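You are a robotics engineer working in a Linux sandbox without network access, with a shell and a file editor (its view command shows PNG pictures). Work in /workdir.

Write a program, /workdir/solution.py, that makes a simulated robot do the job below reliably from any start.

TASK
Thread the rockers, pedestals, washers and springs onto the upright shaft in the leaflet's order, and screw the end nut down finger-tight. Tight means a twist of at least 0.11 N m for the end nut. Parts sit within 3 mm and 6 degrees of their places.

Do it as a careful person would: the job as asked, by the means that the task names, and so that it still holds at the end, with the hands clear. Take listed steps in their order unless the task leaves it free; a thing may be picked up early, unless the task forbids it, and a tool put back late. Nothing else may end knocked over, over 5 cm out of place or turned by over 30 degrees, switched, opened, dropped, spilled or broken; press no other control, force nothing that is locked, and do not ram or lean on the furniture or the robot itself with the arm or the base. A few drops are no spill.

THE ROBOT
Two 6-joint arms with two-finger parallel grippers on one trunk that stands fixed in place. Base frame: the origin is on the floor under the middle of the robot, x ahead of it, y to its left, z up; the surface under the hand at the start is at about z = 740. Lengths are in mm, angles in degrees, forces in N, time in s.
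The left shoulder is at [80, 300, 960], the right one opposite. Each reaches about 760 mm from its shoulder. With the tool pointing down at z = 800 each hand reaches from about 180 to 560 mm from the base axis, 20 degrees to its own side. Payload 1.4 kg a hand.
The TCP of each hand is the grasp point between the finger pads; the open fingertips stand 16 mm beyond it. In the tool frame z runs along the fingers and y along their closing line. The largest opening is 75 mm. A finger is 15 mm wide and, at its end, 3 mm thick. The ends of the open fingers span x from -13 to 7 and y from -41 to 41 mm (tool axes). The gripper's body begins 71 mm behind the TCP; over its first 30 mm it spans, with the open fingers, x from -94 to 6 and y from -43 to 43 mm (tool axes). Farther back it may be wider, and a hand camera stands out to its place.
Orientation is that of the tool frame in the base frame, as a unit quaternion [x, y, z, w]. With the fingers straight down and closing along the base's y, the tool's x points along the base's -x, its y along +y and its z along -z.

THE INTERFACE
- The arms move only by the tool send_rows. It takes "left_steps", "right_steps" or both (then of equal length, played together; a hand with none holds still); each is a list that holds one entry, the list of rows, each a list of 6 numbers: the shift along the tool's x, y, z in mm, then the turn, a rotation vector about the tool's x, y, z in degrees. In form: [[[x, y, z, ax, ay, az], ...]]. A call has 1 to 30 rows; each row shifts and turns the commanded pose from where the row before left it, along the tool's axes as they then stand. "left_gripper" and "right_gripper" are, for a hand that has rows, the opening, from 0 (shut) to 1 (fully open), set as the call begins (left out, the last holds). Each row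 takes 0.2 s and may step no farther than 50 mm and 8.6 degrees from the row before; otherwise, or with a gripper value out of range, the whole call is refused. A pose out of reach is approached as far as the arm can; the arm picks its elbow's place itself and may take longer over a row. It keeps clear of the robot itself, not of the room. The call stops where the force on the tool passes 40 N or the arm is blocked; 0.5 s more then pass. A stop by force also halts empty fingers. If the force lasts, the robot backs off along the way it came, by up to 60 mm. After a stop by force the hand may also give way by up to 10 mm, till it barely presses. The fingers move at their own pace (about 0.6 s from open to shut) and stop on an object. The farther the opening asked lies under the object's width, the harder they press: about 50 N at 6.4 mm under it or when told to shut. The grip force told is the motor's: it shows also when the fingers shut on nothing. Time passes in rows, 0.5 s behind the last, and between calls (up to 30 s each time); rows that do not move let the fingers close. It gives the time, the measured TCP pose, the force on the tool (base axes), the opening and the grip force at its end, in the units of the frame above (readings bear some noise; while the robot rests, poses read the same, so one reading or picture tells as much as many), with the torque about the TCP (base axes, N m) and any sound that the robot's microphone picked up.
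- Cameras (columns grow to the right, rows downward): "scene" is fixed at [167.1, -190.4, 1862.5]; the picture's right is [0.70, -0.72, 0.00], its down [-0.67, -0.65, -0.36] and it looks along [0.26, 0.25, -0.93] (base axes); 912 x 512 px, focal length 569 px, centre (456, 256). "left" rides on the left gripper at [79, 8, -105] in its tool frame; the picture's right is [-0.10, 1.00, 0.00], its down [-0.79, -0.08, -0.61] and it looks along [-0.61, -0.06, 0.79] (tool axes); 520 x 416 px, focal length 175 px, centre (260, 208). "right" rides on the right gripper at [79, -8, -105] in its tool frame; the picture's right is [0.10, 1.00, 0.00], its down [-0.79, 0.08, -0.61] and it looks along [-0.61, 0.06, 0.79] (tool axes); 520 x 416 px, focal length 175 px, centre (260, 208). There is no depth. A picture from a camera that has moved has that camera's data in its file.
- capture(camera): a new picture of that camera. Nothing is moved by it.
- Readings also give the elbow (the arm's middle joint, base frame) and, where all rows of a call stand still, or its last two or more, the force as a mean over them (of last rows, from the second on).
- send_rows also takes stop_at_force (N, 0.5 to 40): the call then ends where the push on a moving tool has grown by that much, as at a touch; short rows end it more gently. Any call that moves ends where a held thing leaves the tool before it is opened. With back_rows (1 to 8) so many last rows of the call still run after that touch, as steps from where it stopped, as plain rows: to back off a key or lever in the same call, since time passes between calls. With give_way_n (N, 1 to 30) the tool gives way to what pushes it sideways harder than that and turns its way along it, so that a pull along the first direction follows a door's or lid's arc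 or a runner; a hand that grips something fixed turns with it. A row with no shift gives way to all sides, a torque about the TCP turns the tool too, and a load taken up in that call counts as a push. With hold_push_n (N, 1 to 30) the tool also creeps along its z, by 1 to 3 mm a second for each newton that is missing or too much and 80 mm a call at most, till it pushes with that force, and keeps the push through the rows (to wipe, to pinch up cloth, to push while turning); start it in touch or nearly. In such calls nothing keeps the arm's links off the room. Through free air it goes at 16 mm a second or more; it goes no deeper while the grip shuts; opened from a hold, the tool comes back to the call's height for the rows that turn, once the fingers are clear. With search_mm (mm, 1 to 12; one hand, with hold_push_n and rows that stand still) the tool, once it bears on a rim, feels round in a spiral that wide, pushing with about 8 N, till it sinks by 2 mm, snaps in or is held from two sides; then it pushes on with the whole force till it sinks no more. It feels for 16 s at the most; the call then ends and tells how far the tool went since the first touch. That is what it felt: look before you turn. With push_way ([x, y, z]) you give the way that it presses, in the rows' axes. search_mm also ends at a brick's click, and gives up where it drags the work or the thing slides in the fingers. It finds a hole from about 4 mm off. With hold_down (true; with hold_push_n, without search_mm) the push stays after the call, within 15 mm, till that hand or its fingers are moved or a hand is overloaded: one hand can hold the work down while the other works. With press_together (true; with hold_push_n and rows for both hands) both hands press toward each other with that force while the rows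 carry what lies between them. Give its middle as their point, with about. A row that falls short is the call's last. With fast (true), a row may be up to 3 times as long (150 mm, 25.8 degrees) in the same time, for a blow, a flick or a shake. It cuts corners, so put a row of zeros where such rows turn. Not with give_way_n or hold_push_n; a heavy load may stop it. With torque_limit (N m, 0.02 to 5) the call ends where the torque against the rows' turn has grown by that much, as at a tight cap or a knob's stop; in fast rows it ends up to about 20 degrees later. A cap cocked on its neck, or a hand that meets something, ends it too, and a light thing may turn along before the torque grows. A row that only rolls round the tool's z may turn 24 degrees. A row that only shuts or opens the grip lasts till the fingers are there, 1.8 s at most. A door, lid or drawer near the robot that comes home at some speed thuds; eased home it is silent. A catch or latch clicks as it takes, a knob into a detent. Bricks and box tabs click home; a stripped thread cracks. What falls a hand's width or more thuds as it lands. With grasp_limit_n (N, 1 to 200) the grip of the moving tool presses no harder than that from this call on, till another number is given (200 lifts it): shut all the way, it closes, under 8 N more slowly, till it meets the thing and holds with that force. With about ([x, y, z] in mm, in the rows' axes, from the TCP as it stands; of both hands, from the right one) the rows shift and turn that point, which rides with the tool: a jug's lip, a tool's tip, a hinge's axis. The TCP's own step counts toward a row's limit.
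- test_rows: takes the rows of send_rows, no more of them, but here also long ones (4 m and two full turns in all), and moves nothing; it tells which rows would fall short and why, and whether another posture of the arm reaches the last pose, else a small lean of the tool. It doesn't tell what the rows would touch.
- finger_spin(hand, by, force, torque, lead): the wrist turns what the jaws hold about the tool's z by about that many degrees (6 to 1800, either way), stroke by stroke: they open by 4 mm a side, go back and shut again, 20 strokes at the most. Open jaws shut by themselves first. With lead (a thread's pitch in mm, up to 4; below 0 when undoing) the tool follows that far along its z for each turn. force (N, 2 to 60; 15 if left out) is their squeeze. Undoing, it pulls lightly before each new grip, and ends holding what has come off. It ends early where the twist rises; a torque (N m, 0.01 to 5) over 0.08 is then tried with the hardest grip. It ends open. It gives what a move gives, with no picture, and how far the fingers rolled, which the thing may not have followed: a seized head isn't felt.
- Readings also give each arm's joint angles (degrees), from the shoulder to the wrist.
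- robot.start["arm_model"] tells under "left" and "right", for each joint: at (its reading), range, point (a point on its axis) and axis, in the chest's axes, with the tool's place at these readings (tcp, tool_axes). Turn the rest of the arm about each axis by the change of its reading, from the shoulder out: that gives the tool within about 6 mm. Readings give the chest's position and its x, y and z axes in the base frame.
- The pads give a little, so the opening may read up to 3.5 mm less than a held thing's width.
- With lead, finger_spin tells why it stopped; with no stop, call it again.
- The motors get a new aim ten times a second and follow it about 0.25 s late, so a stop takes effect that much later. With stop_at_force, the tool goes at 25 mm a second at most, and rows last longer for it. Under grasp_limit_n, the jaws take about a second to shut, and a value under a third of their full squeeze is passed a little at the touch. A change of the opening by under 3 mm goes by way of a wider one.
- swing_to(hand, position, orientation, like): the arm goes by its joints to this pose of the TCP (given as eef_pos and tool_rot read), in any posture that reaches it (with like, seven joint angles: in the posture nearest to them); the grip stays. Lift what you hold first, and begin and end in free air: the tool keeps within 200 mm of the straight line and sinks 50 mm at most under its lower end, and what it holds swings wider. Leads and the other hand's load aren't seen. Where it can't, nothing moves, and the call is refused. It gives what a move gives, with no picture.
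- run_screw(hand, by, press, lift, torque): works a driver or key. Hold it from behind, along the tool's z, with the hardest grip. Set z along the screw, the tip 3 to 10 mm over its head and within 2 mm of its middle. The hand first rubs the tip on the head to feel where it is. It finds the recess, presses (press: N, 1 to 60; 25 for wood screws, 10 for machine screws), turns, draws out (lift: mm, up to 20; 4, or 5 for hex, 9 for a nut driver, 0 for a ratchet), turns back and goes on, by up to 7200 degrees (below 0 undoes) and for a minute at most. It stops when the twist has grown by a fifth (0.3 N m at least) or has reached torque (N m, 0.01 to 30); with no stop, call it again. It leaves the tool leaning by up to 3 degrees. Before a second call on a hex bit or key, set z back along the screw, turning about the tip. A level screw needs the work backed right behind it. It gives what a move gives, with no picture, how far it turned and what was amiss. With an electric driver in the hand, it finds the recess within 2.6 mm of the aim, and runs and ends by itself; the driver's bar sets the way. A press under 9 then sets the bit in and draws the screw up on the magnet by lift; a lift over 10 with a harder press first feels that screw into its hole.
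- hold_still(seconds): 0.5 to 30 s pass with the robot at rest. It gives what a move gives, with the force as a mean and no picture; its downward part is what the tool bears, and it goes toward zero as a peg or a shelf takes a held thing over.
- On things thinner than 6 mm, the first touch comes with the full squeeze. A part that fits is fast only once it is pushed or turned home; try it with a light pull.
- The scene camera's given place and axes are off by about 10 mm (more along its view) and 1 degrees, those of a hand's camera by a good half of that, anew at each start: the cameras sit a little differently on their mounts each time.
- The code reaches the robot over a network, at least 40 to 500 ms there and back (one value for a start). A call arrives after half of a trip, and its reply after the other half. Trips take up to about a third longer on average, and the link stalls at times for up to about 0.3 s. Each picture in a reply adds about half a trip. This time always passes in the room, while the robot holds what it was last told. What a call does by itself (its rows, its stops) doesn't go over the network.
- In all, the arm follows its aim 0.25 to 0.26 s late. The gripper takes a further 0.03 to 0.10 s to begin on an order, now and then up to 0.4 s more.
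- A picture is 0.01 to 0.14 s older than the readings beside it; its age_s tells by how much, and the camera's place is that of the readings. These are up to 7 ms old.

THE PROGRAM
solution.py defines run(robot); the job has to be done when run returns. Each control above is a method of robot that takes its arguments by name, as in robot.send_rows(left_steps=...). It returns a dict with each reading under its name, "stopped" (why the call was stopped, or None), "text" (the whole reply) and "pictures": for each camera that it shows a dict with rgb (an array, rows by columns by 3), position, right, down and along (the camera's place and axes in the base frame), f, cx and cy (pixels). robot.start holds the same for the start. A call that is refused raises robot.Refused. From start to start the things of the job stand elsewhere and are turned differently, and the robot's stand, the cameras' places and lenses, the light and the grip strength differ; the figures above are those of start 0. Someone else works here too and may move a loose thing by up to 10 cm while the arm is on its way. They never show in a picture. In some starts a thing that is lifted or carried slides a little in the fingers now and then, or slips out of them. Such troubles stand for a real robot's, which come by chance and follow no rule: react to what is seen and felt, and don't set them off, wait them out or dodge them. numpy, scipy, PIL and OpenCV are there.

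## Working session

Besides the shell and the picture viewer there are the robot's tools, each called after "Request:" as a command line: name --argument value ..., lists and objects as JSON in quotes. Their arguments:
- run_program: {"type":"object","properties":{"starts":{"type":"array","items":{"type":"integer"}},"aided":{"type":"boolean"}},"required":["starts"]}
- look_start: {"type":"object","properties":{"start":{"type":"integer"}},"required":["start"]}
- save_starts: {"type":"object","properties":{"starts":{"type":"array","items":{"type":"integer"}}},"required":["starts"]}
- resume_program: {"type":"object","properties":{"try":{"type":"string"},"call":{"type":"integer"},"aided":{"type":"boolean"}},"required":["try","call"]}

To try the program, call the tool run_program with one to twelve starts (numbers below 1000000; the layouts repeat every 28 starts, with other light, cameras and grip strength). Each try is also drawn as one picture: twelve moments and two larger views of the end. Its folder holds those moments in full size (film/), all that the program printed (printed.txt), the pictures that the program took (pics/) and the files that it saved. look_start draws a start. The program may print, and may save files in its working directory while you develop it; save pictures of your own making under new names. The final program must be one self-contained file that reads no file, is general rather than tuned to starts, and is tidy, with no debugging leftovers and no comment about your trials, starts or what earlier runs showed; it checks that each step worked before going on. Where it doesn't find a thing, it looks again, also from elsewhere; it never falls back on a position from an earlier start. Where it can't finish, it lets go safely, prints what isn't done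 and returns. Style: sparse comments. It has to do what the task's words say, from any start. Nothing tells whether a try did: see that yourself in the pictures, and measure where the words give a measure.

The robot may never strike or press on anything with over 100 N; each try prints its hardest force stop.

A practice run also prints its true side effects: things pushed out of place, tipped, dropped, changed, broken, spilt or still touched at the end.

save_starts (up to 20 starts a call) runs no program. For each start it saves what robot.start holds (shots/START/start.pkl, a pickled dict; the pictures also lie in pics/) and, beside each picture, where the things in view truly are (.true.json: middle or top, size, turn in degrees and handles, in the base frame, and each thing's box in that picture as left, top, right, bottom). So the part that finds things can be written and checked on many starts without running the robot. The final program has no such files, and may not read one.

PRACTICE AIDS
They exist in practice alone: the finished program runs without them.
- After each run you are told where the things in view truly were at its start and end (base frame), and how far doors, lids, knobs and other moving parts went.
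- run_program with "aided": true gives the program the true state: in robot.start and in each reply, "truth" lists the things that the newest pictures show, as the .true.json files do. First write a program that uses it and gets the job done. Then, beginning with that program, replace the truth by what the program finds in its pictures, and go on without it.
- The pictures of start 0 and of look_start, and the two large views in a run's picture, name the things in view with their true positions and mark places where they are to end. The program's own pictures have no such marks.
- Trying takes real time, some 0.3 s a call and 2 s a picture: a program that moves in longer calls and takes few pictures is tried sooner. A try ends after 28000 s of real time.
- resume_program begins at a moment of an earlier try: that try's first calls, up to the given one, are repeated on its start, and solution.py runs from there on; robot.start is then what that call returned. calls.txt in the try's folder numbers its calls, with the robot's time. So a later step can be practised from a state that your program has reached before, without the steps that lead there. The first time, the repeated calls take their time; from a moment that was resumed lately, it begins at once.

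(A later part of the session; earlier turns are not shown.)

```bash
cd /workdir && ls && wc -l src/*.py dev/*.py && cat src/a_geometry.py src/b_shapes.py
```

```text
__pycache__
build.sh
dev
pics
runs
shots
solution.py
src
start0
   157 src/a_geometry.py
   140 src/b_shapes.py
   234 src/c_view.py
   157 src/d_arm.py
   156 src/e_bench.py
   212 src/f_survey.py
   178 src/g_plan.py
   255 src/h_job.py
     4 src/z_run.py
    32 dev/base0.py
    25 dev/base1.py
    39 dev/base2.py
     8 dev/cal1.py
    58 dev/dbg.py
    29 dev/geo.py
    33 dev/kin.py
    12 dev/lg.py
    58 dev/lib.py
     9 dev/pic.py
    34 dev/pl.py
    42 dev/sv.py
    29 dev/tr.py
   116 dev/vis.py
    23 dev/wrap.py
  2040 total
"""Stacks the rocker shaft and screws its end nut down. Lengths in mm, angles in degrees."""
from dataclasses import dataclass, field, replace
from itertools import product

import cv2
import numpy as np
from scipy.sparse.csgraph import dijkstra
from scipy.spatial import ConvexHull
from scipy.spatial.transform import Rotation

TABLE = 740.0
UP = np.array([0.0, 0.0, 1.0])


class Trouble(Exception):
    """A step did not work; the caller may look again and retry."""


# ---------------------------------------------------------------- geometry

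def norm(v):
    return np.linalg.norm(v, axis=-1)


def unit(v):
    return v / np.maximum(norm(v), 1e-9)[..., None]


def wrap(angle, period=360.0):
    return (angle + period / 2) % period - period / 2


def rotation(vector):
    return Rotation.from_rotvec(vector, degrees=True).as_matrix()


def turn_of(R):
    return Rotation.from_matrix(R).as_rotvec(degrees=True)


def about(axis, angle):
    """Rotation matrices about one axis, for any array of angles."""
    a = np.radians(angle)[..., None, None]
    K = np.cross(np.eye(3), axis)
    return np.eye(3) + np.sin(a) * K + (1 - np.cos(a)) * (K @ K)


def angle_about(axis, a, b):
    return np.degrees(np.arctan2(np.cross(a, b) @ axis, (a * b).sum(-1) - (a @ axis) * (b @ axis)))


def apply(R, v):
    return (R @ np.asarray(v, float)[..., None])[..., 0]


def yawed(angle):
    return about(UP, angle)


def yaw_of(R):
    return np.degrees(np.arctan2(R[..., 1, 0], R[..., 0, 0]))


def forward(heading):
    return yawed(heading)[..., 0]


def tool(heading, tilt):
    """Fingers leaning forward from straight down by tilt, with their closing line level."""
    return yawed(heading) @ about([0, -1, 0], tilt) @ np.diag([-1.0, 1.0, -1.0])


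def heading_of(R):
    return np.degrees(np.arctan2(-R[..., 0, 1], R[..., 1, 1]))


def tilt_of(R):
    return np.degrees(np.arctan2(-R[..., 2, 0], -R[..., 2, 2]))


def grid(*axes):
    return [a.ravel().astype(float) for a in np.meshgrid(*axes, indexing="ij")]


def circle(radius, n=32):
    return radius * forward(np.arange(n) * 360 / n)[:, :2]


def box(x0, x1, y0, y1):
    return np.array([[x0, y0], [x1, y0], [x1, y1], [x0, y1]], float)


def level(outline, z):
    return np.c_[outline, np.full(len(outline), float(z))]


def prism(outline, z0, z1):
    return np.vstack([level(outline, z0), level(outline, z1)])


def rod(x, z, radius, y0, y1, n=12):
    return prism(circle(radius, n) + [x, z], y0, y1)[:, [0, 2, 1]]


class Chain:
    """Forward and inverse kinematics of one arm, for arrays of poses."""
    JOINTS = [0, 1, 3, 4, 5, 6]

    def __init__(self, model, chest):
        self.at, self.range, point, axis = (
            np.array(model[key], float)[self.JOINTS] for key in ("at", "range", "point", "axis"))
        self.point, self.axis = point + chest, unit(axis)
        self.tcp = np.array(model["tcp"]) + chest
        self.R = Rotation.from_matrix(np.array(model["tool_axes"]).T).as_matrix()
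        self.wrist = self.point[5] + self.axis[5] * ((self.point[4] - self.point[5]) @ self.axis[5])

    def frames(self, q):
        """TCP, tool axes, and each joint's point and axis."""
        R, t = np.broadcast_to(np.eye(3), q.shape[:-1] + (3, 3)), np.zeros(3)
        points, axes = [], []
        for i in range(6):
            points.append(R @ self.point[i] + t)
            axes.append(R @ self.axis[i])
            R = R @ about(self.axis[i], q[..., i] - self.at[i])
            t = points[-1] - R @ self.point[i]
        return R @ self.tcp + t, R @ self.R, np.stack(points, -2), np.stack(axes, -2)

    def pose(self, q):
        return self.frames(q)[:2]

    def solve(self, p, R):
        """Joint angles, elbow up; a pose out of reach gives a straight elbow."""
        P, A, n = self.point, self.axis, self.axis[1]
        R = R @ self.R.T
        wrist = p + R @ (self.wrist - self.tcp) - P[0]
        d1 = angle_about(A[0], self.wrist - P[0], wrist)
        back = about(A[0], -d1)
        R, wrist = back @ R, apply(back, wrist) + P[0]
        along = R @ A[5]
        d5 = (np.degrees(np.arcsin(np.clip(along @ n, -1, 1)) - np.arcsin(A[5] @ n))
              * np.sign(np.cross(A[4], A[5]) @ n))
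        bent = about(A[4], d5)
        pitch = angle_about(n, bent @ A[5], along)
        pitched = about(n, pitch)
        d6 = angle_about(A[5], A[4], apply(np.swapaxes(pitched @ bent, -1, -2), R @ A[4]))
        goal = wrist - pitched @ (self.wrist - P[3]) - P[1]
        upper, fore = P[2] - P[1], P[3] - P[2]
        cosine = (norm(goal) ** 2 - upper @ upper - fore @ fore) / (2 * norm(upper) * norm(fore))
        d3 = np.degrees(np.arccos(np.clip(cosine, -1, 1))) - angle_about(n, upper, fore)
        d2 = angle_about(n, upper + about(n, d3) @ fore, goal)
        return self.at + np.stack(np.broadcast_arrays(d1, d2, d3, wrap(pitch - d2 - d3), d5, d6), -1)

    def margin(self, q):
        """Degrees to the nearest joint limit or to a nearly straight elbow."""
        low = self.range[:, 0] + [0, 0, 22, 0, 4, 0]
        high = self.range[:, 1] - [0, 0, 10, 0, 4, 0]
        return np.minimum(q - low, high - q).min(-1)


# ---------------------------------------------------------------- shapes

ANY, STEEL, GREEN, WARM, COPPER, BRASS = range(1, 7)


class Shape:
    """Convex pieces, each of one material, with flat marks on them and creases to follow."""

    def __init__(self, pieces, marks=(), creases=(), period=360, faint=()):
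        self.materials = [material for material, _ in pieces]
        self.pieces = [np.asarray(points, float) for _, points in pieces]
        self.marks, self.period, self.faint = marks, period, faint
        self.points = np.vstack(self.pieces)
        self.middle = (self.points.min(0) + self.points.max(0)) / 2
        self.radius = norm(self.points - self.middle).max()
        self.height = self.points[:, 2].max()
        planes = [np.unique(ConvexHull(p).equations.round(5), axis=0) for p in self.pieces]
        self.planes = np.vstack(planes)
        self.first = np.cumsum([0] + [len(p) for p in planes[:-1]])
        self.starts = np.vstack([np.zeros((0, 3)), *creases])
        self.ends = np.vstack([np.zeros((0, 3))] + [np.roll(c, -1, 0) for c in creases])

    def hides(self, eye, points, grow=0.0):
        """Which points lie behind or inside the shape, all in its own frame."""
        rays = points - eye
        normal, offset = self.planes[:, :3], self.planes[:, 3] - grow
        slope = rays @ normal.T
        slope[np.abs(slope) < 1e-9] = 1e-9
        along = -(normal @ eye + offset) / slope
        enter = np.maximum.reduceat(np.where(slope < 0, along, -np.inf), self.first, 1)
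        leave = np.minimum.reduceat(np.where(slope > 0, along, np.inf), self.first, 1)
        return ((enter < leave) & (enter < 1 - 0.4 / norm(rays)[:, None]) & (leave > 0)).any(1)

    def distance(self, points):
        return np.maximum.reduceat(points @ self.planes[:, :3].T + self.planes[:, 3], self.first, 1).min(1)

    def edges(self, view, R, t, gap=2.0):
        """Points on the visible outlines and creases, with their normals in the picture."""
        starts, ends = [self.starts], [self.ends]
        for k, piece in enumerate(self.pieces):
            pixels, depth = view.project(piece @ R.T + t)
            if k not in self.faint and depth.min() > 15:
                hull = cv2.convexHull(pixels.astype(np.float32), returnPoints=False).ravel()
                starts.append(piece[hull])
                ends.append(piece[np.roll(hull, -1)])
        a, b = np.vstack(starts), np.vstack(ends)
        (ua, za), (ub, zb) = view.project(a @ R.T + t), view.project(b @ R.T + t)
        size = np.where(np.minimum(za, zb) > 15, np.minimum(norm(ub - ua), 600), 0)
        steps = np.arange(gap / 2, size.sum(), gap)
        i = np.minimum(np.searchsorted(np.cumsum(size), steps), len(size) - 1)
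        points = b[i] - ((np.cumsum(size)[i] - steps) / size[i])[:, None] * (b - a)[i]
        normals = unit((ub - ua)[i])[:, ::-1] * [1, -1]
        seen = ~self.hides(R.T @ (view.eye - t), points, -0.15)
        return points[seen], normals[seen]

    def paint(self, view, R, t, corner, size):
        """The materials as the view would show them, in a window of the picture."""
        image = np.zeros((size[1], size[0]), np.uint8)
        eye = R.T @ (view.eye - t)
        layers = [(norm(p.mean(0) - eye), m, p) for m, p in zip(self.materials, self.pieces)]
        layers.sort(key=lambda layer: (layer[1] == ANY, -layer[0]))
        layers += [(0, m, p) for m, p, side in self.marks if side * (eye[2] - p[0, 2]) > 0]
        for _, material, points in layers:
            pixels, depth = view.project(points @ R.T + t)
            if depth.min() > 5:
                pixels = np.clip(pixels - corner - 0.5, -2000, 2000)
                pixels += 0.4 * unit(pixels.mean(0) - pixels)
                hull = cv2.convexHull((pixels * 16).astype(np.int32))
                cv2.fillConvexPoly(image, hull, material, shift=4)
        return image


def faces(outline, height):
    return [level(outline, 0), level(outline, height)]


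def bore(material, radius, height):
    return [(material, face, side) for face, side in zip(faces(circle(radius), height), (-1, 1))]


def make_rocker():
    pieces = [prism(circle(15), 0, 18),
              prism([[12, 8], [43, 3], [47, -1], [38, -4], [12, -8.5]], 3, 15),
              prism([[37.5, -4], [47, -1], [46.5, -7.5], [42, -9.3], [38.5, -8.3]], 3, 15),
              prism([[-12, 7.5], [-25, 6], [-25, -6], [-12, -7.5]], 3.5, 14.5),
              rod(-28, 9, 6, -6, 7), rod(-28, 9, 6.6, 7, 12, 6), rod(-28, 9, 3.6, -14.5, 19)]
    return Shape([(STEEL, p) for p in pieces], bore(ANY, 12.5, 18) + bore(WARM, 9.5, 18),
                 faces(circle(15), 18) + faces(circle(11), 18))


def make_pedestal(nipple):
    arch = circle(16)[:17]
    pieces = [(STEEL, prism(np.vstack([arch, [[-16, -20], [16, -20]]]), 0, 22)),
              (STEEL, prism(box(-27, 27, -31, -20), 0, 22))]
    if nipple:
        pieces += [(BRASS, rod(0, 11, 7.8, 16, 25, 6)), (BRASS, rod(0, 11, 4.3, 25, 36))]
    foot = [[-16, -20], [-27, -20], [-27, -31], [27, -31], [27, -20], [16, -20]]
    return Shape(pieces, bore(ANY, 10.8, 22), faces(np.vstack([arch, foot]), 22) + faces(circle(10.8), 22))


def make_fixture():
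    corner = [[47, 57], [-47, 57], [-47, -57], [47, -57]]
    plate = np.vstack([circle(8, 16)[np.arange(4 * k, 4 * k + 5) % 16] + corner[k] for k in range(4)])
    shaft = np.vstack([prism(circle(9.5), 36, 270), level(circle(7.5), 272)])
    pieces = [(STEEL, prism(plate, 0, 10)), (STEEL, prism(circle(23), 10, 22)), (STEEL, prism(circle(19), 22, 33)),
              (STEEL, prism(circle(15.5), 33, 36)), (ANY, shaft), (ANY, prism(circle(5.9), 272, 288))]
    return Shape(pieces, creases=[level(plate, 10)], period=180, faint=(2, 3))


def make_rack():
    board = box(-22, 22, -126, 126)
    pegs = [prism(circle(12.25) + peg[:2], 6.5, 16) for peg in PEGS]
    return Shape([(WARM, p) for p in [prism(board, 0, 6.5)] + pegs], creases=[level(board, 6.5)],
                 period=180, faint=range(1, 6))


def make_hand(width):
    """The fingers and the body behind them, in the tool's frame."""
    finger = np.array([[5, 0, 14], [-5, 0, 14], [8, 0, 7], [-10, 0, 7], [5, 3, 14], [-5, 3, 14], [8, 5, 6],
                       [-59, 0, -65], [13, 0, -65], [13, 29, -65], [-59, 29, -65]]) + [0, width / 2, 0]
    body = prism(box(-94, 12, -50, 50), -130, -64)
    return Shape([(STEEL, finger), (STEEL, finger * [1, -1, 1]), (STEEL, body)], faint=(2,))


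PEGS = np.array([[0, 52 * k, 16] for k in range(-2, 3)], float)
HEX = circle(11, 6)
SHAPES = {
    "rocker": make_rocker(),
    "pedestal": make_pedestal(False),
    "oil pedestal": make_pedestal(True),
    "spring": Shape([(GREEN, prism(circle(13), 0, 24))], bore(ANY, 9, 24), period=0),
    "washer": Shape([(COPPER, prism(circle(16), 0, 2))], bore(ANY, 10.5, 2), faces(circle(10), 2), period=0),
    "nut": Shape([(BRASS, prism(circle(13), 0, 2)), (BRASS, prism(HEX, 2, 15))], bore(ANY, 5.5, 15),
                 [level(HEX, 15)] + faces(circle(5.6), 15), period=60),
    "fixture": make_fixture(),
    "rack": make_rack(),
}
COLLAR, SHOULDER, TIP = TABLE + 36, TABLE + 272, TABLE + 288
```

```bash
cd /workdir && cat src/c_view.py src/d_arm.py
```

```text
# ---------------------------------------------------------------- pictures

def ramp(value, low, high):
    return np.clip((value - low) / (high - low), 0, 1)


def blur(image, sigma):
    return cv2.GaussianBlur(image, (0, 0), sigma)


@dataclass(eq=False)
class Sighting:
    """A shape's pose in one view, with the picture's edges that bear it out."""
    view: "View"
    name: str
    R: np.ndarray
    t: np.ndarray
    points: np.ndarray = None
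    normals: np.ndarray = None
    pixels: np.ndarray = None
    weights: np.ndarray = None
    support: float = 0.0

    @property
    def shape(self):
        return SHAPES[self.name]


class View:
    """One picture of a hand's camera; its arm sets the pose."""

    def __init__(self, picture, arm, joints):
        self.arm, self.joints, self.slack = arm, joints, np.zeros(6)
        self.eye = self.R = self.tool = self.motion = self.table = self.rates = None
        self.f, self.centre = picture["f"], np.array([picture["cx"], picture["cy"]])
        self.rgb = np.asarray(picture["rgb"], np.uint8)
        self.size = np.array(self.rgb.shape[1::-1])
        self.blind = np.zeros(self.rgb.shape[:2], bool)
        red, green, blue = cv2.split(blur(self.rgb.astype(np.float32), 0.6))
        self.contrast = np.dstack([(red + green + blue) / 3, 2 * blur(red - blue, 0.6),
                                   3 * blur(green - (red + blue) / 2, 0.6)])

    def project(self, points):
        d = (points - self.eye) @ self.R
        return self.centre + self.f * d[..., :2] / np.maximum(d[..., 2:], 1e-3), d[..., 2]

    def on_plane(self, pixels, z):
        rays = np.concatenate([(pixels - self.centre) / self.f, np.ones_like(pixels[..., :1])], -1) @ self.R.T
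        return self.eye + rays * ((z - self.eye[2]) / np.minimum(rays[..., 2], -1e-3))[..., None]

    def sample(self, image, pixels):
        at = np.clip(pixels - 0.5, -5, 2000).astype(np.float32)
        return cv2.remap(image, at[..., 0], at[..., 1], cv2.INTER_LINEAR, borderMode=cv2.BORDER_REPLICATE)

    def shows(self, points):
        pixels, depth = self.project(points)
        inside = ((pixels > 3) & (pixels < self.size - 3)).all(-1) & (depth > 20)
        index = np.where(inside[..., None], pixels, 0).astype(int)
        return inside & ~self.blind[index[..., 1], index[..., 0]]

    def mask(self, shape, R, t, margin):
        cover = shape.paint(self, R, t, np.zeros(2), self.size)
        return cv2.dilate(cover, np.ones((2 * margin + 1,) * 2, np.uint8)) > 0

    def read_colours(self):
        """Rates each pixel for each material, by its colour against the table's."""
        red, green, blue = cv2.split(np.log(blur(self.rgb.astype(np.float32), 0.7) + 8))
        tint = np.dstack([red - blue, green - (red + blue) / 2])
        spots = self.on_plane(np.dstack(np.meshgrid(*map(np.arange, self.size))) + 0.5, TABLE)
        near = (np.abs(spots[..., :2] - [500, 0]) < [260, 520]).all(-1) & ~self.blind
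        candidates = tint[near if near.sum() > 500 else ~self.blind]
        warmer = candidates[candidates[:, 0] > np.percentile(candidates[:, 0], 85) - 0.17]
        tint -= np.median(warmer, 0)
        plain = ((np.abs(tint) < [0.13, 0.05]).all(-1) & ~self.blind).astype(np.float32)
        small = cv2.resize(np.dstack([tint[..., 0] * plain, plain]), None, fx=0.25, fy=0.25,
                           interpolation=cv2.INTER_AREA)
        drift = cv2.resize(blur(small, 5), tuple(self.size))
        a, b = tint[..., 0] - drift[..., 0] / (drift[..., 1] + 0.05), tint[..., 1]
        yellow = ramp(b / np.maximum(a, 0.05), 0.25, 0.32)
        rates = {STEEL: ramp(-a, 0.07, 0.17) * ramp(b, 0.15, 0.08),
                 GREEN: ramp(b - 0.5 * np.maximum(a, 0), 0.03, 0.13),
                 WARM: ramp(a, 0.06, 0.16),
                 COPPER: ramp(a, 0.25, 0.4) * (1 - yellow),
                 BRASS: ramp(a, 0.1, 0.25) * yellow}
        self.table = (1 - np.max(list(rates.values()), 0)) * ~self.blind
        self.rates = {material: (2 * rate - 1) * ~self.blind for material, rate in rates.items()}

    def window(self, shape, R, t, pad):
        pixels, depth = self.project(shape.points @ R.T + t)
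        low = np.clip(pixels.min(0) - pad, 0, self.size).astype(int)
        high = np.clip(pixels.max(0) + pad + 1, 0, self.size).astype(int)
        if depth.min() < 10 or (high - low).min() <= 2 * pad:
            return None
        return low, high - low, np.s_[low[1]:high[1], low[0]:high[0]]

    def judge(self, shape, R, t):
        """Agreement of colours: as a sum, as a mean, the table's share around, and the share in sight."""
        window = self.window(shape, R, t, 5)
        if window is None:
            return 0.0, -1.0, 0.0, 0.0
        corner, size, cut = window
        image, seen = shape.paint(self, R, t, corner, size), ~self.blind[cut]
        total = sum(self.rates[m][cut][image == m].sum() for m in self.rates)
        near, far = (cv2.dilate(image, np.ones((n, n), np.uint8)) > 0 for n in (5, 9))
        around = self.table[cut][far & ~near].sum() / max((far & ~near & seen).sum(), 1)
        body = np.vstack([p for m, p in zip(shape.materials, shape.pieces) if m != ANY])
        return total, total / max(((image > ANY) & seen).sum(), 1), around, self.shows(body @ R.T + t).mean()

    def slide(self, shape, R, t, reach):
        """Best agreement of colours as the shape slides over the picture, and the shift in pixels."""
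        window = self.window(shape, R, t, 1)
        if window is None:
            return -np.inf, np.zeros(2)
        corner, size, _ = window
        image = shape.paint(self, R, t, corner, size)
        low, high = np.maximum(corner - reach, 0), np.minimum(corner + size + reach, self.size)
        score = sum(cv2.matchTemplate(self.rates[m][low[1]:high[1], low[0]:high[0]],
                                      (image == m).astype(np.float32), cv2.TM_CCORR)
                    for m in self.rates if m in shape.materials or any(m == mark[0] for mark in shape.marks))
        _, best, _, at = cv2.minMaxLoc(score)
        return best, low + at - corner

    def brightness(self, points):
        return np.log(np.median(self.sample(self.contrast, self.project(points)[0][None])[0, :, 0]) + 8)

    def gradient(self, points, normals):
        """How far a point's image moves along its normal as the point moves."""
        pixels, depth = self.project(points)
        return (np.c_[self.f * normals, -((pixels - self.centre) * normals).sum(1)] / depth[:, None]) @ self.R.T

    def match(self, pixels, normals, reach):
        """Distance to the likeliest edge along each normal, and how distinct that edge is."""
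        span = np.ceil(reach + 2)
        steps = np.arange(-span, span + 0.01, 0.5)
        profile = self.sample(self.contrast, pixels[:, None] + steps[:, None] * normals[:, None])
        slope = norm(profile[:, 3:-1] - profile[:, 1:-3]) / (profile[..., :1].mean(1) + 14)
        before, peak, after = slope[:, :-2], slope[:, 1:-1], slope[:, 2:]
        at = steps[3:-3] + np.clip(0.25 * (after - before) / np.maximum(2 * peak - before - after, 1e-6), -0.3, 0.3)
        distinct = np.where((peak >= before) & (peak > after), peak ** 2 / (peak ** 2 + 0.06 ** 2), 0)
        best = np.arange(len(pixels)), (distinct * np.sqrt(peak) * np.exp(-1.5 * (at / reach) ** 2)).argmax(1)
        return at[best], distinct[best]

    def track(self, name, R, t, spread, screens=(), axes=np.eye(3), rounds=5):
        """Moves a shape onto the picture's edges. spread: leeway in mm and degrees along the given axes."""
        shape, seen = SHAPES[name], Sighting(self, name, R, t)
        basis = np.kron(np.eye(2), axes) * spread
        move = np.zeros(6)
        widest = np.clip(1.2 * max(spread[:3]) * self.f / norm(t - self.eye), 2.5, 10)
        for reach in np.geomspace(widest, 1.5, rounds):
            points, normals = shape.edges(self, seen.R, seen.t)
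            placed = points @ seen.R.T + seen.t
            free = self.shows(placed)
            for screen, Rs, ts in screens:
                free &= ~screen.hides(Rs.T @ (self.eye - ts), (placed - ts) @ Rs, 1.0)
            if free.sum() < 10:
                return Sighting(self, name, R, t)
            points, normals, placed = points[free], normals[free], placed[free]
            pixels = self.project(placed)[0]
            offset, distinct = self.match(pixels, normals, reach)
            # Rounded edges look a little smaller than they are.
            offset += 0.17 * np.sign(((pixels - self.project(seen.t + seen.R @ shape.middle)[0]) * normals).sum(1))
            J = self.gradient(placed, normals)
            J = np.c_[J, np.radians(np.cross(placed - seen.t, J))] @ basis
            step, trust = np.zeros(6), 4 * min(1, 30 / len(points))
            for _ in range(4):
                weights = trust * distinct / (1 + ((offset - J @ step) / (0.35 * reach)) ** 2)
                step = np.linalg.solve((J.T * weights) @ J + np.eye(6), (J.T * weights) @ offset - move)
            move += step
            seen = Sighting(self, name, rotation((basis @ move)[3:]) @ R, t + (basis @ move)[:3], points, normals,
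                            pixels + offset[:, None] * normals, weights,
                            (distinct * (np.abs(offset - J @ step) < 1)).mean())
        return seen

    def seeds(self, materials, scale):
        """Places on the table where a patch of these materials of about this size stands out."""
        cell = max(3, scale / 4)
        x, y = np.meshgrid(np.arange(180, 860, cell), np.arange(-680, 680, cell))
        spots = np.dstack([x, y, np.full(x.shape, TABLE + 10)])
        sharp = self.shows(spots) & (norm(spots - self.eye) < min(2.6 * (self.eye[2] - TABLE), 300 + 22 * scale))
        rate = np.max([self.rates[m] for m in materials], 0)
        patch = np.maximum(self.sample(rate, self.project(spots)[0]), 0) * sharp
        peak = blur(patch, scale / cell) - blur(patch, 2.2 * scale / cell)
        found = (peak == cv2.dilate(peak, np.ones((7, 7), np.uint8))) & (peak > 0.13)
        table = blur(self.sample(self.table, self.project(spots)[0]) * sharp, 3 * scale / cell)
        return spots[found & (table > 0.15)]

    def place(self, name, rest, spot, reach):
        """The best match of a shape, resting one way, near a spot on the table."""
        shape = SHAPES[name]
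        period = shape.period if rest[2, 2] ** 2 > 0.9 else 360
        z = TABLE - (shape.points @ rest[2]).min()
        shift = int(reach * self.f / self.project(spot)[1]) + 2

        def attempt(yaw):
            R = yawed(yaw) @ rest
            t = np.r_[(spot - R @ shape.middle)[:2], z]
            score, moved = self.slide(shape, R, t, shift)
            return score, yaw, R, self.on_plane(self.project(t + 8 * UP)[0] + moved, z + 8) - 8 * UP

        step = min(20, 1000 / shape.radius)
        best = max((attempt(yaw) for yaw in np.arange(0, max(period, 1), step)), key=lambda a: a[0])
        for part in (2, 4) if period else ():
            best = max([best] + [attempt(best[1] + way * step / part) for way in (-1, 1)], key=lambda a: a[0])
        return best[0], best[2], best[3]

    def detect(self, wanted):
        """Everything in the picture that matches one of the wanted (shape, way of resting) pairs."""
        found, taken, seeds = [], np.zeros_like(self.blind), {}
        for name, rest in wanted:
            if SEEDS[name] not in seeds:
                seeds[SEEDS[name]] = self.seeds(*SEEDS[name])
            for spot in seeds[SEEDS[name]]:
                score, R, t = self.place(name, rest, spot, 0.55 * min(SHAPES[name].radius, 130))
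                if score > 8:
                    _, mean, around, share = self.judge(SHAPES[name], R, t)
                    if mean > 0.35 and around > 0.55 and share > 0.65:
                        found.append((score, name, R, t))
        sightings = []
        for _, name, R, t in sorted(found, key=lambda f: -f[0]):
            cover = self.mask(SHAPES[name], R, t, 0)
            if taken[cover].mean() < 0.35:
                leeway = 3 + SHAPES[name].radius / 20
                seen = self.track(name, R, t, [leeway, leeway, 1, 1, 1, 8])
                if seen.support > 0.3:
                    taken |= cover
                    sightings.append(seen)
        return sightings


SEEDS = {"fixture": ((STEEL,), 36), "rack": ((WARM,), 22), "rocker": ((STEEL, COPPER), 12),
         "pedestal": ((STEEL, COPPER), 12), "oil pedestal": ((STEEL, COPPER), 12),
         "spring": ((GREEN,), 9), "washer": ((COPPER,), 11), "nut": ((BRASS,), 8)}


# ---------------------------------------------------------------- arms

FINGER = np.array([[4, 2, 12.5, 2.5], [-4, 2, 12.5, 2.5], [4, 3, 4, 4], [-8, 3, 4, 4], [4, 5, -8, 6], [-15, 5, -8, 6],
                   [2, 8, -24, 9], [-23, 8, -24, 9], [-2, 12, -46, 14], [-34, 12, -46, 14]], float)
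BODY = np.array([[-80, 29, -85, 15], [-80, -29, -85, 15], [-80, 0, -85, 15], [-8, 29, -85, 15], [-8, -29, -85, 15],
                 [-44, 0, -112, 48], [-44, 0, -150, 42], [35, 0, -125, 20], [72, 10, -118, 24], [72, -10, -118, 24]], float)
FULL_OPENING = 75.0
SAG = np.array([0, 0.35, 0.1, 1.0, 1.0, 0]) / 300


def axes_of(picture):
    return Rotation.from_matrix(np.c_[picture["right"], picture["down"], picture["along"]]).as_matrix()


class Arm:
    """One arm. Poses are true ones: the readings are corrected by the errors that the survey finds."""

    def __init__(self, robot, name):
        start = robot.start
        self.robot, self.name, self.side = robot, name, 1 if name == "left" else -1
        self.chain = Chain(start["arm_model"][name], np.array(start["chest position"]))
        self.error = np.zeros(16)
        self.offsets, self.base, self.camera_shift, self.camera_turn, self.softness = np.split(self.error, [6, 9, 12, 15])
        self.take(start)
        p, R = self.aim = self.reading
        picture = start["pictures"][name]
        self.eye, self.lens = R.T @ (picture["position"] - p), R.T @ axes_of(picture)
        self.bias = np.zeros(6)

    def take(self, reply):
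        self.reading = (np.array(reply[self.name + "_eef_pos"]),
                        Rotation.from_quat(reply[self.name + "_tool_rot"]).as_matrix())
        self.width = reply[self.name + "_gripper_width"]

    def sag(self, q):
        """How far the hand's weight usually bends each joint, beyond what it does at the start."""
        def levers(q):
            p, R, points, axes = self.chain.frames(q)
            return (np.cross(UP, (p + R @ [-30, 0, -110])[..., None, :] - points) * axes).sum(-1)
        return SAG * (levers(q) - levers(self.chain.at))

    def drift(self, q):
        return self.offsets + (1 + self.softness) * self.sag(q)

    @property
    def joints(self):
        q = self.chain.solve(*self.reading)
        return q + self.drift(q)

    @property
    def pose(self):
        return self.place(self.joints)

    def place(self, q):
        p, R = self.chain.pose(q)
        return p + self.base, R

    def solve(self, p, R):
        return self.chain.solve(p - self.base, R)

    def margin(self, q):
        return np.minimum(self.chain.margin(q), self.chain.margin(q - self.offsets))

    def spheres(self, q, width):
        """Centres and radii of spheres that cover the fingers, the hand, the wrist and the forearm."""
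        p, R, points, _ = self.chain.frames(q)
        fingers = np.concatenate([FINGER, FINGER * [1, -1, 1, 1]])
        spread = np.sign(fingers[:, 1:2]) * [0, 0.5, 0] * np.asarray(width, float)[..., None, None]
        elbow, bend, motor = (points[..., i, :] for i in (2, 3, 4))
        wrist = p + R @ self.chain.R.T @ (self.chain.wrist - self.chain.tcp)
        links = [wrist, 1.5 * motor - 0.5 * wrist] + [bend + share * (elbow - bend) for share in (0, 0.25, 0.5)]
        hand = [p[..., None, :] + local @ np.swapaxes(R, -1, -2) for local in (fingers[:, :3] + spread, BODY[:, :3])]
        return (np.concatenate(hand + [np.stack(links, -2)], -2) + self.base,
                np.r_[fingers[:, 3], BODY[:, 3], 40, 42, 52, 45, 45])

    def locate(self, view):
        """Sets the view's pose, and how that changes with this arm's errors."""
        p, R, points, axes = self.chain.frames(view.joints + self.drift(view.joints))
        eye = p + R @ (self.eye + self.camera_shift)
        view.eye = eye + self.base + view.slack[:3]
        view.R = rotation(view.slack[3:]) @ R @ rotation(self.camera_turn) @ self.lens
        view.tool = p + self.base, R
        by_joint = np.c_[np.radians(np.cross(axes, eye - points)), axes].T
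        view.motion = np.c_[by_joint, np.eye(6, 3), np.kron(np.eye(2), R), by_joint @ self.sag(view.joints)]

    def look(self, picture=None):
        picture = picture or self.robot.capture(camera=self.name)["pictures"][self.name]
        R = axes_of(picture) @ self.lens.T
        view = View(picture, self, self.chain.solve(picture["position"] - R @ self.eye, R))
        self.locate(view)
        view.blind = view.mask(make_hand(self.width), *view.tool[::-1], 4 if self.error.any() else 8)
        return view

    def send(self, poses, step, opening=None, **options):
        """Plays rows through poses as the arm reads them; returns why it stopped, if it did."""
        rows = []
        for p, R in poses:
            p0, R0 = self.aim
            turn = turn_of(R0.T @ R)
            n = int(max(norm(p - p0) / step, norm(turn) / 8.4)) + 1
            rows += [np.r_[(R0 @ rotation(turn * k / n)).T @ (p - p0) / n, turn / n].tolist() for k in range(n)]
            self.aim = p, R
        if opening is not None:
            options[self.name + "_gripper"] = float(np.clip(opening / FULL_OPENING, 0, 1))
        for first in range(0, len(rows), 30):
            reply = self.robot.send_rows(**{self.name + "_steps": [rows[first:first + 30]]}, **options)
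            self.take(reply)
            if reply["stopped"] or "commanded pose is now" in reply["text"]:
                self.aim, self.bias = self.reading, np.zeros(6)
                return reply["stopped"] or "the arm fell short"
        return None

    def command(self, p, R):
        q = self.solve(p, R)
        p, R = self.chain.pose(q - self.drift(q))
        return p + self.bias[:3], rotation(self.bias[3:]) @ R

    def go(self, *poses, step=25.0, **options):
        """Straight moves through true poses."""
        stopped = self.send([self.command(p, R) for p, R in poses], step, **options)
        if stopped:
            raise Trouble(f"the {self.name} arm stopped: {stopped}")

    def sweep(self, path, step=36.0, **options):
        """A move through joint angles."""
        dense = np.vstack([np.linspace(a, b, 40) for a, b in zip(path, path[1:])])
        dense -= self.drift(dense)
        p, R = self.chain.pose(dense)
        turns = norm(turn_of(np.swapaxes(R[:-1], 1, 2) @ R[1:]))
        rows = np.r_[0, np.cumsum(np.maximum(norm(np.diff(p, axis=0)) / step, turns / 7.5)) + 1e-6]
        marks = np.r_[np.linspace(0, rows[-1], int(rows[-1]) + 2)[1:-1], max(rows[-1] - 0.25, 0), rows[-1]]
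        q = np.stack([np.interp(np.sort(marks), rows, column) for column in dense.T], -1)
        self.bias = np.zeros(6)
        stopped = self.send(zip(*self.chain.pose(q)), 49.0, **options)
        if stopped:
            raise Trouble(f"the {self.name} arm stopped: {stopped}")

    def miss(self, p, R):
        here, axes = self.pose
        return np.r_[p - here, turn_of(R @ axes.T)]

    def settle(self, p, R, within=(0.8, 0.8, 1.2), tries=4):
        """Leads the command until the soft joints have come to the pose."""
        for _ in range(tries):
            miss = self.miss(p, R)
            if (np.abs(miss[:3]) < within).all() and norm(miss[3:]) < 1.2:
                break
            self.bias = np.clip(self.bias + miss * [0.85, 0.85, 0.85, 0.6, 0.6, 0.6], -12, 12)
            self.go((p, R))
        return self.miss(p, R)

    def grip(self, opening, force=None):
        options = {} if force is None else {"grasp_limit_n": force}
        self.send([self.aim], 1.0, opening, **options)
        return self.width
```

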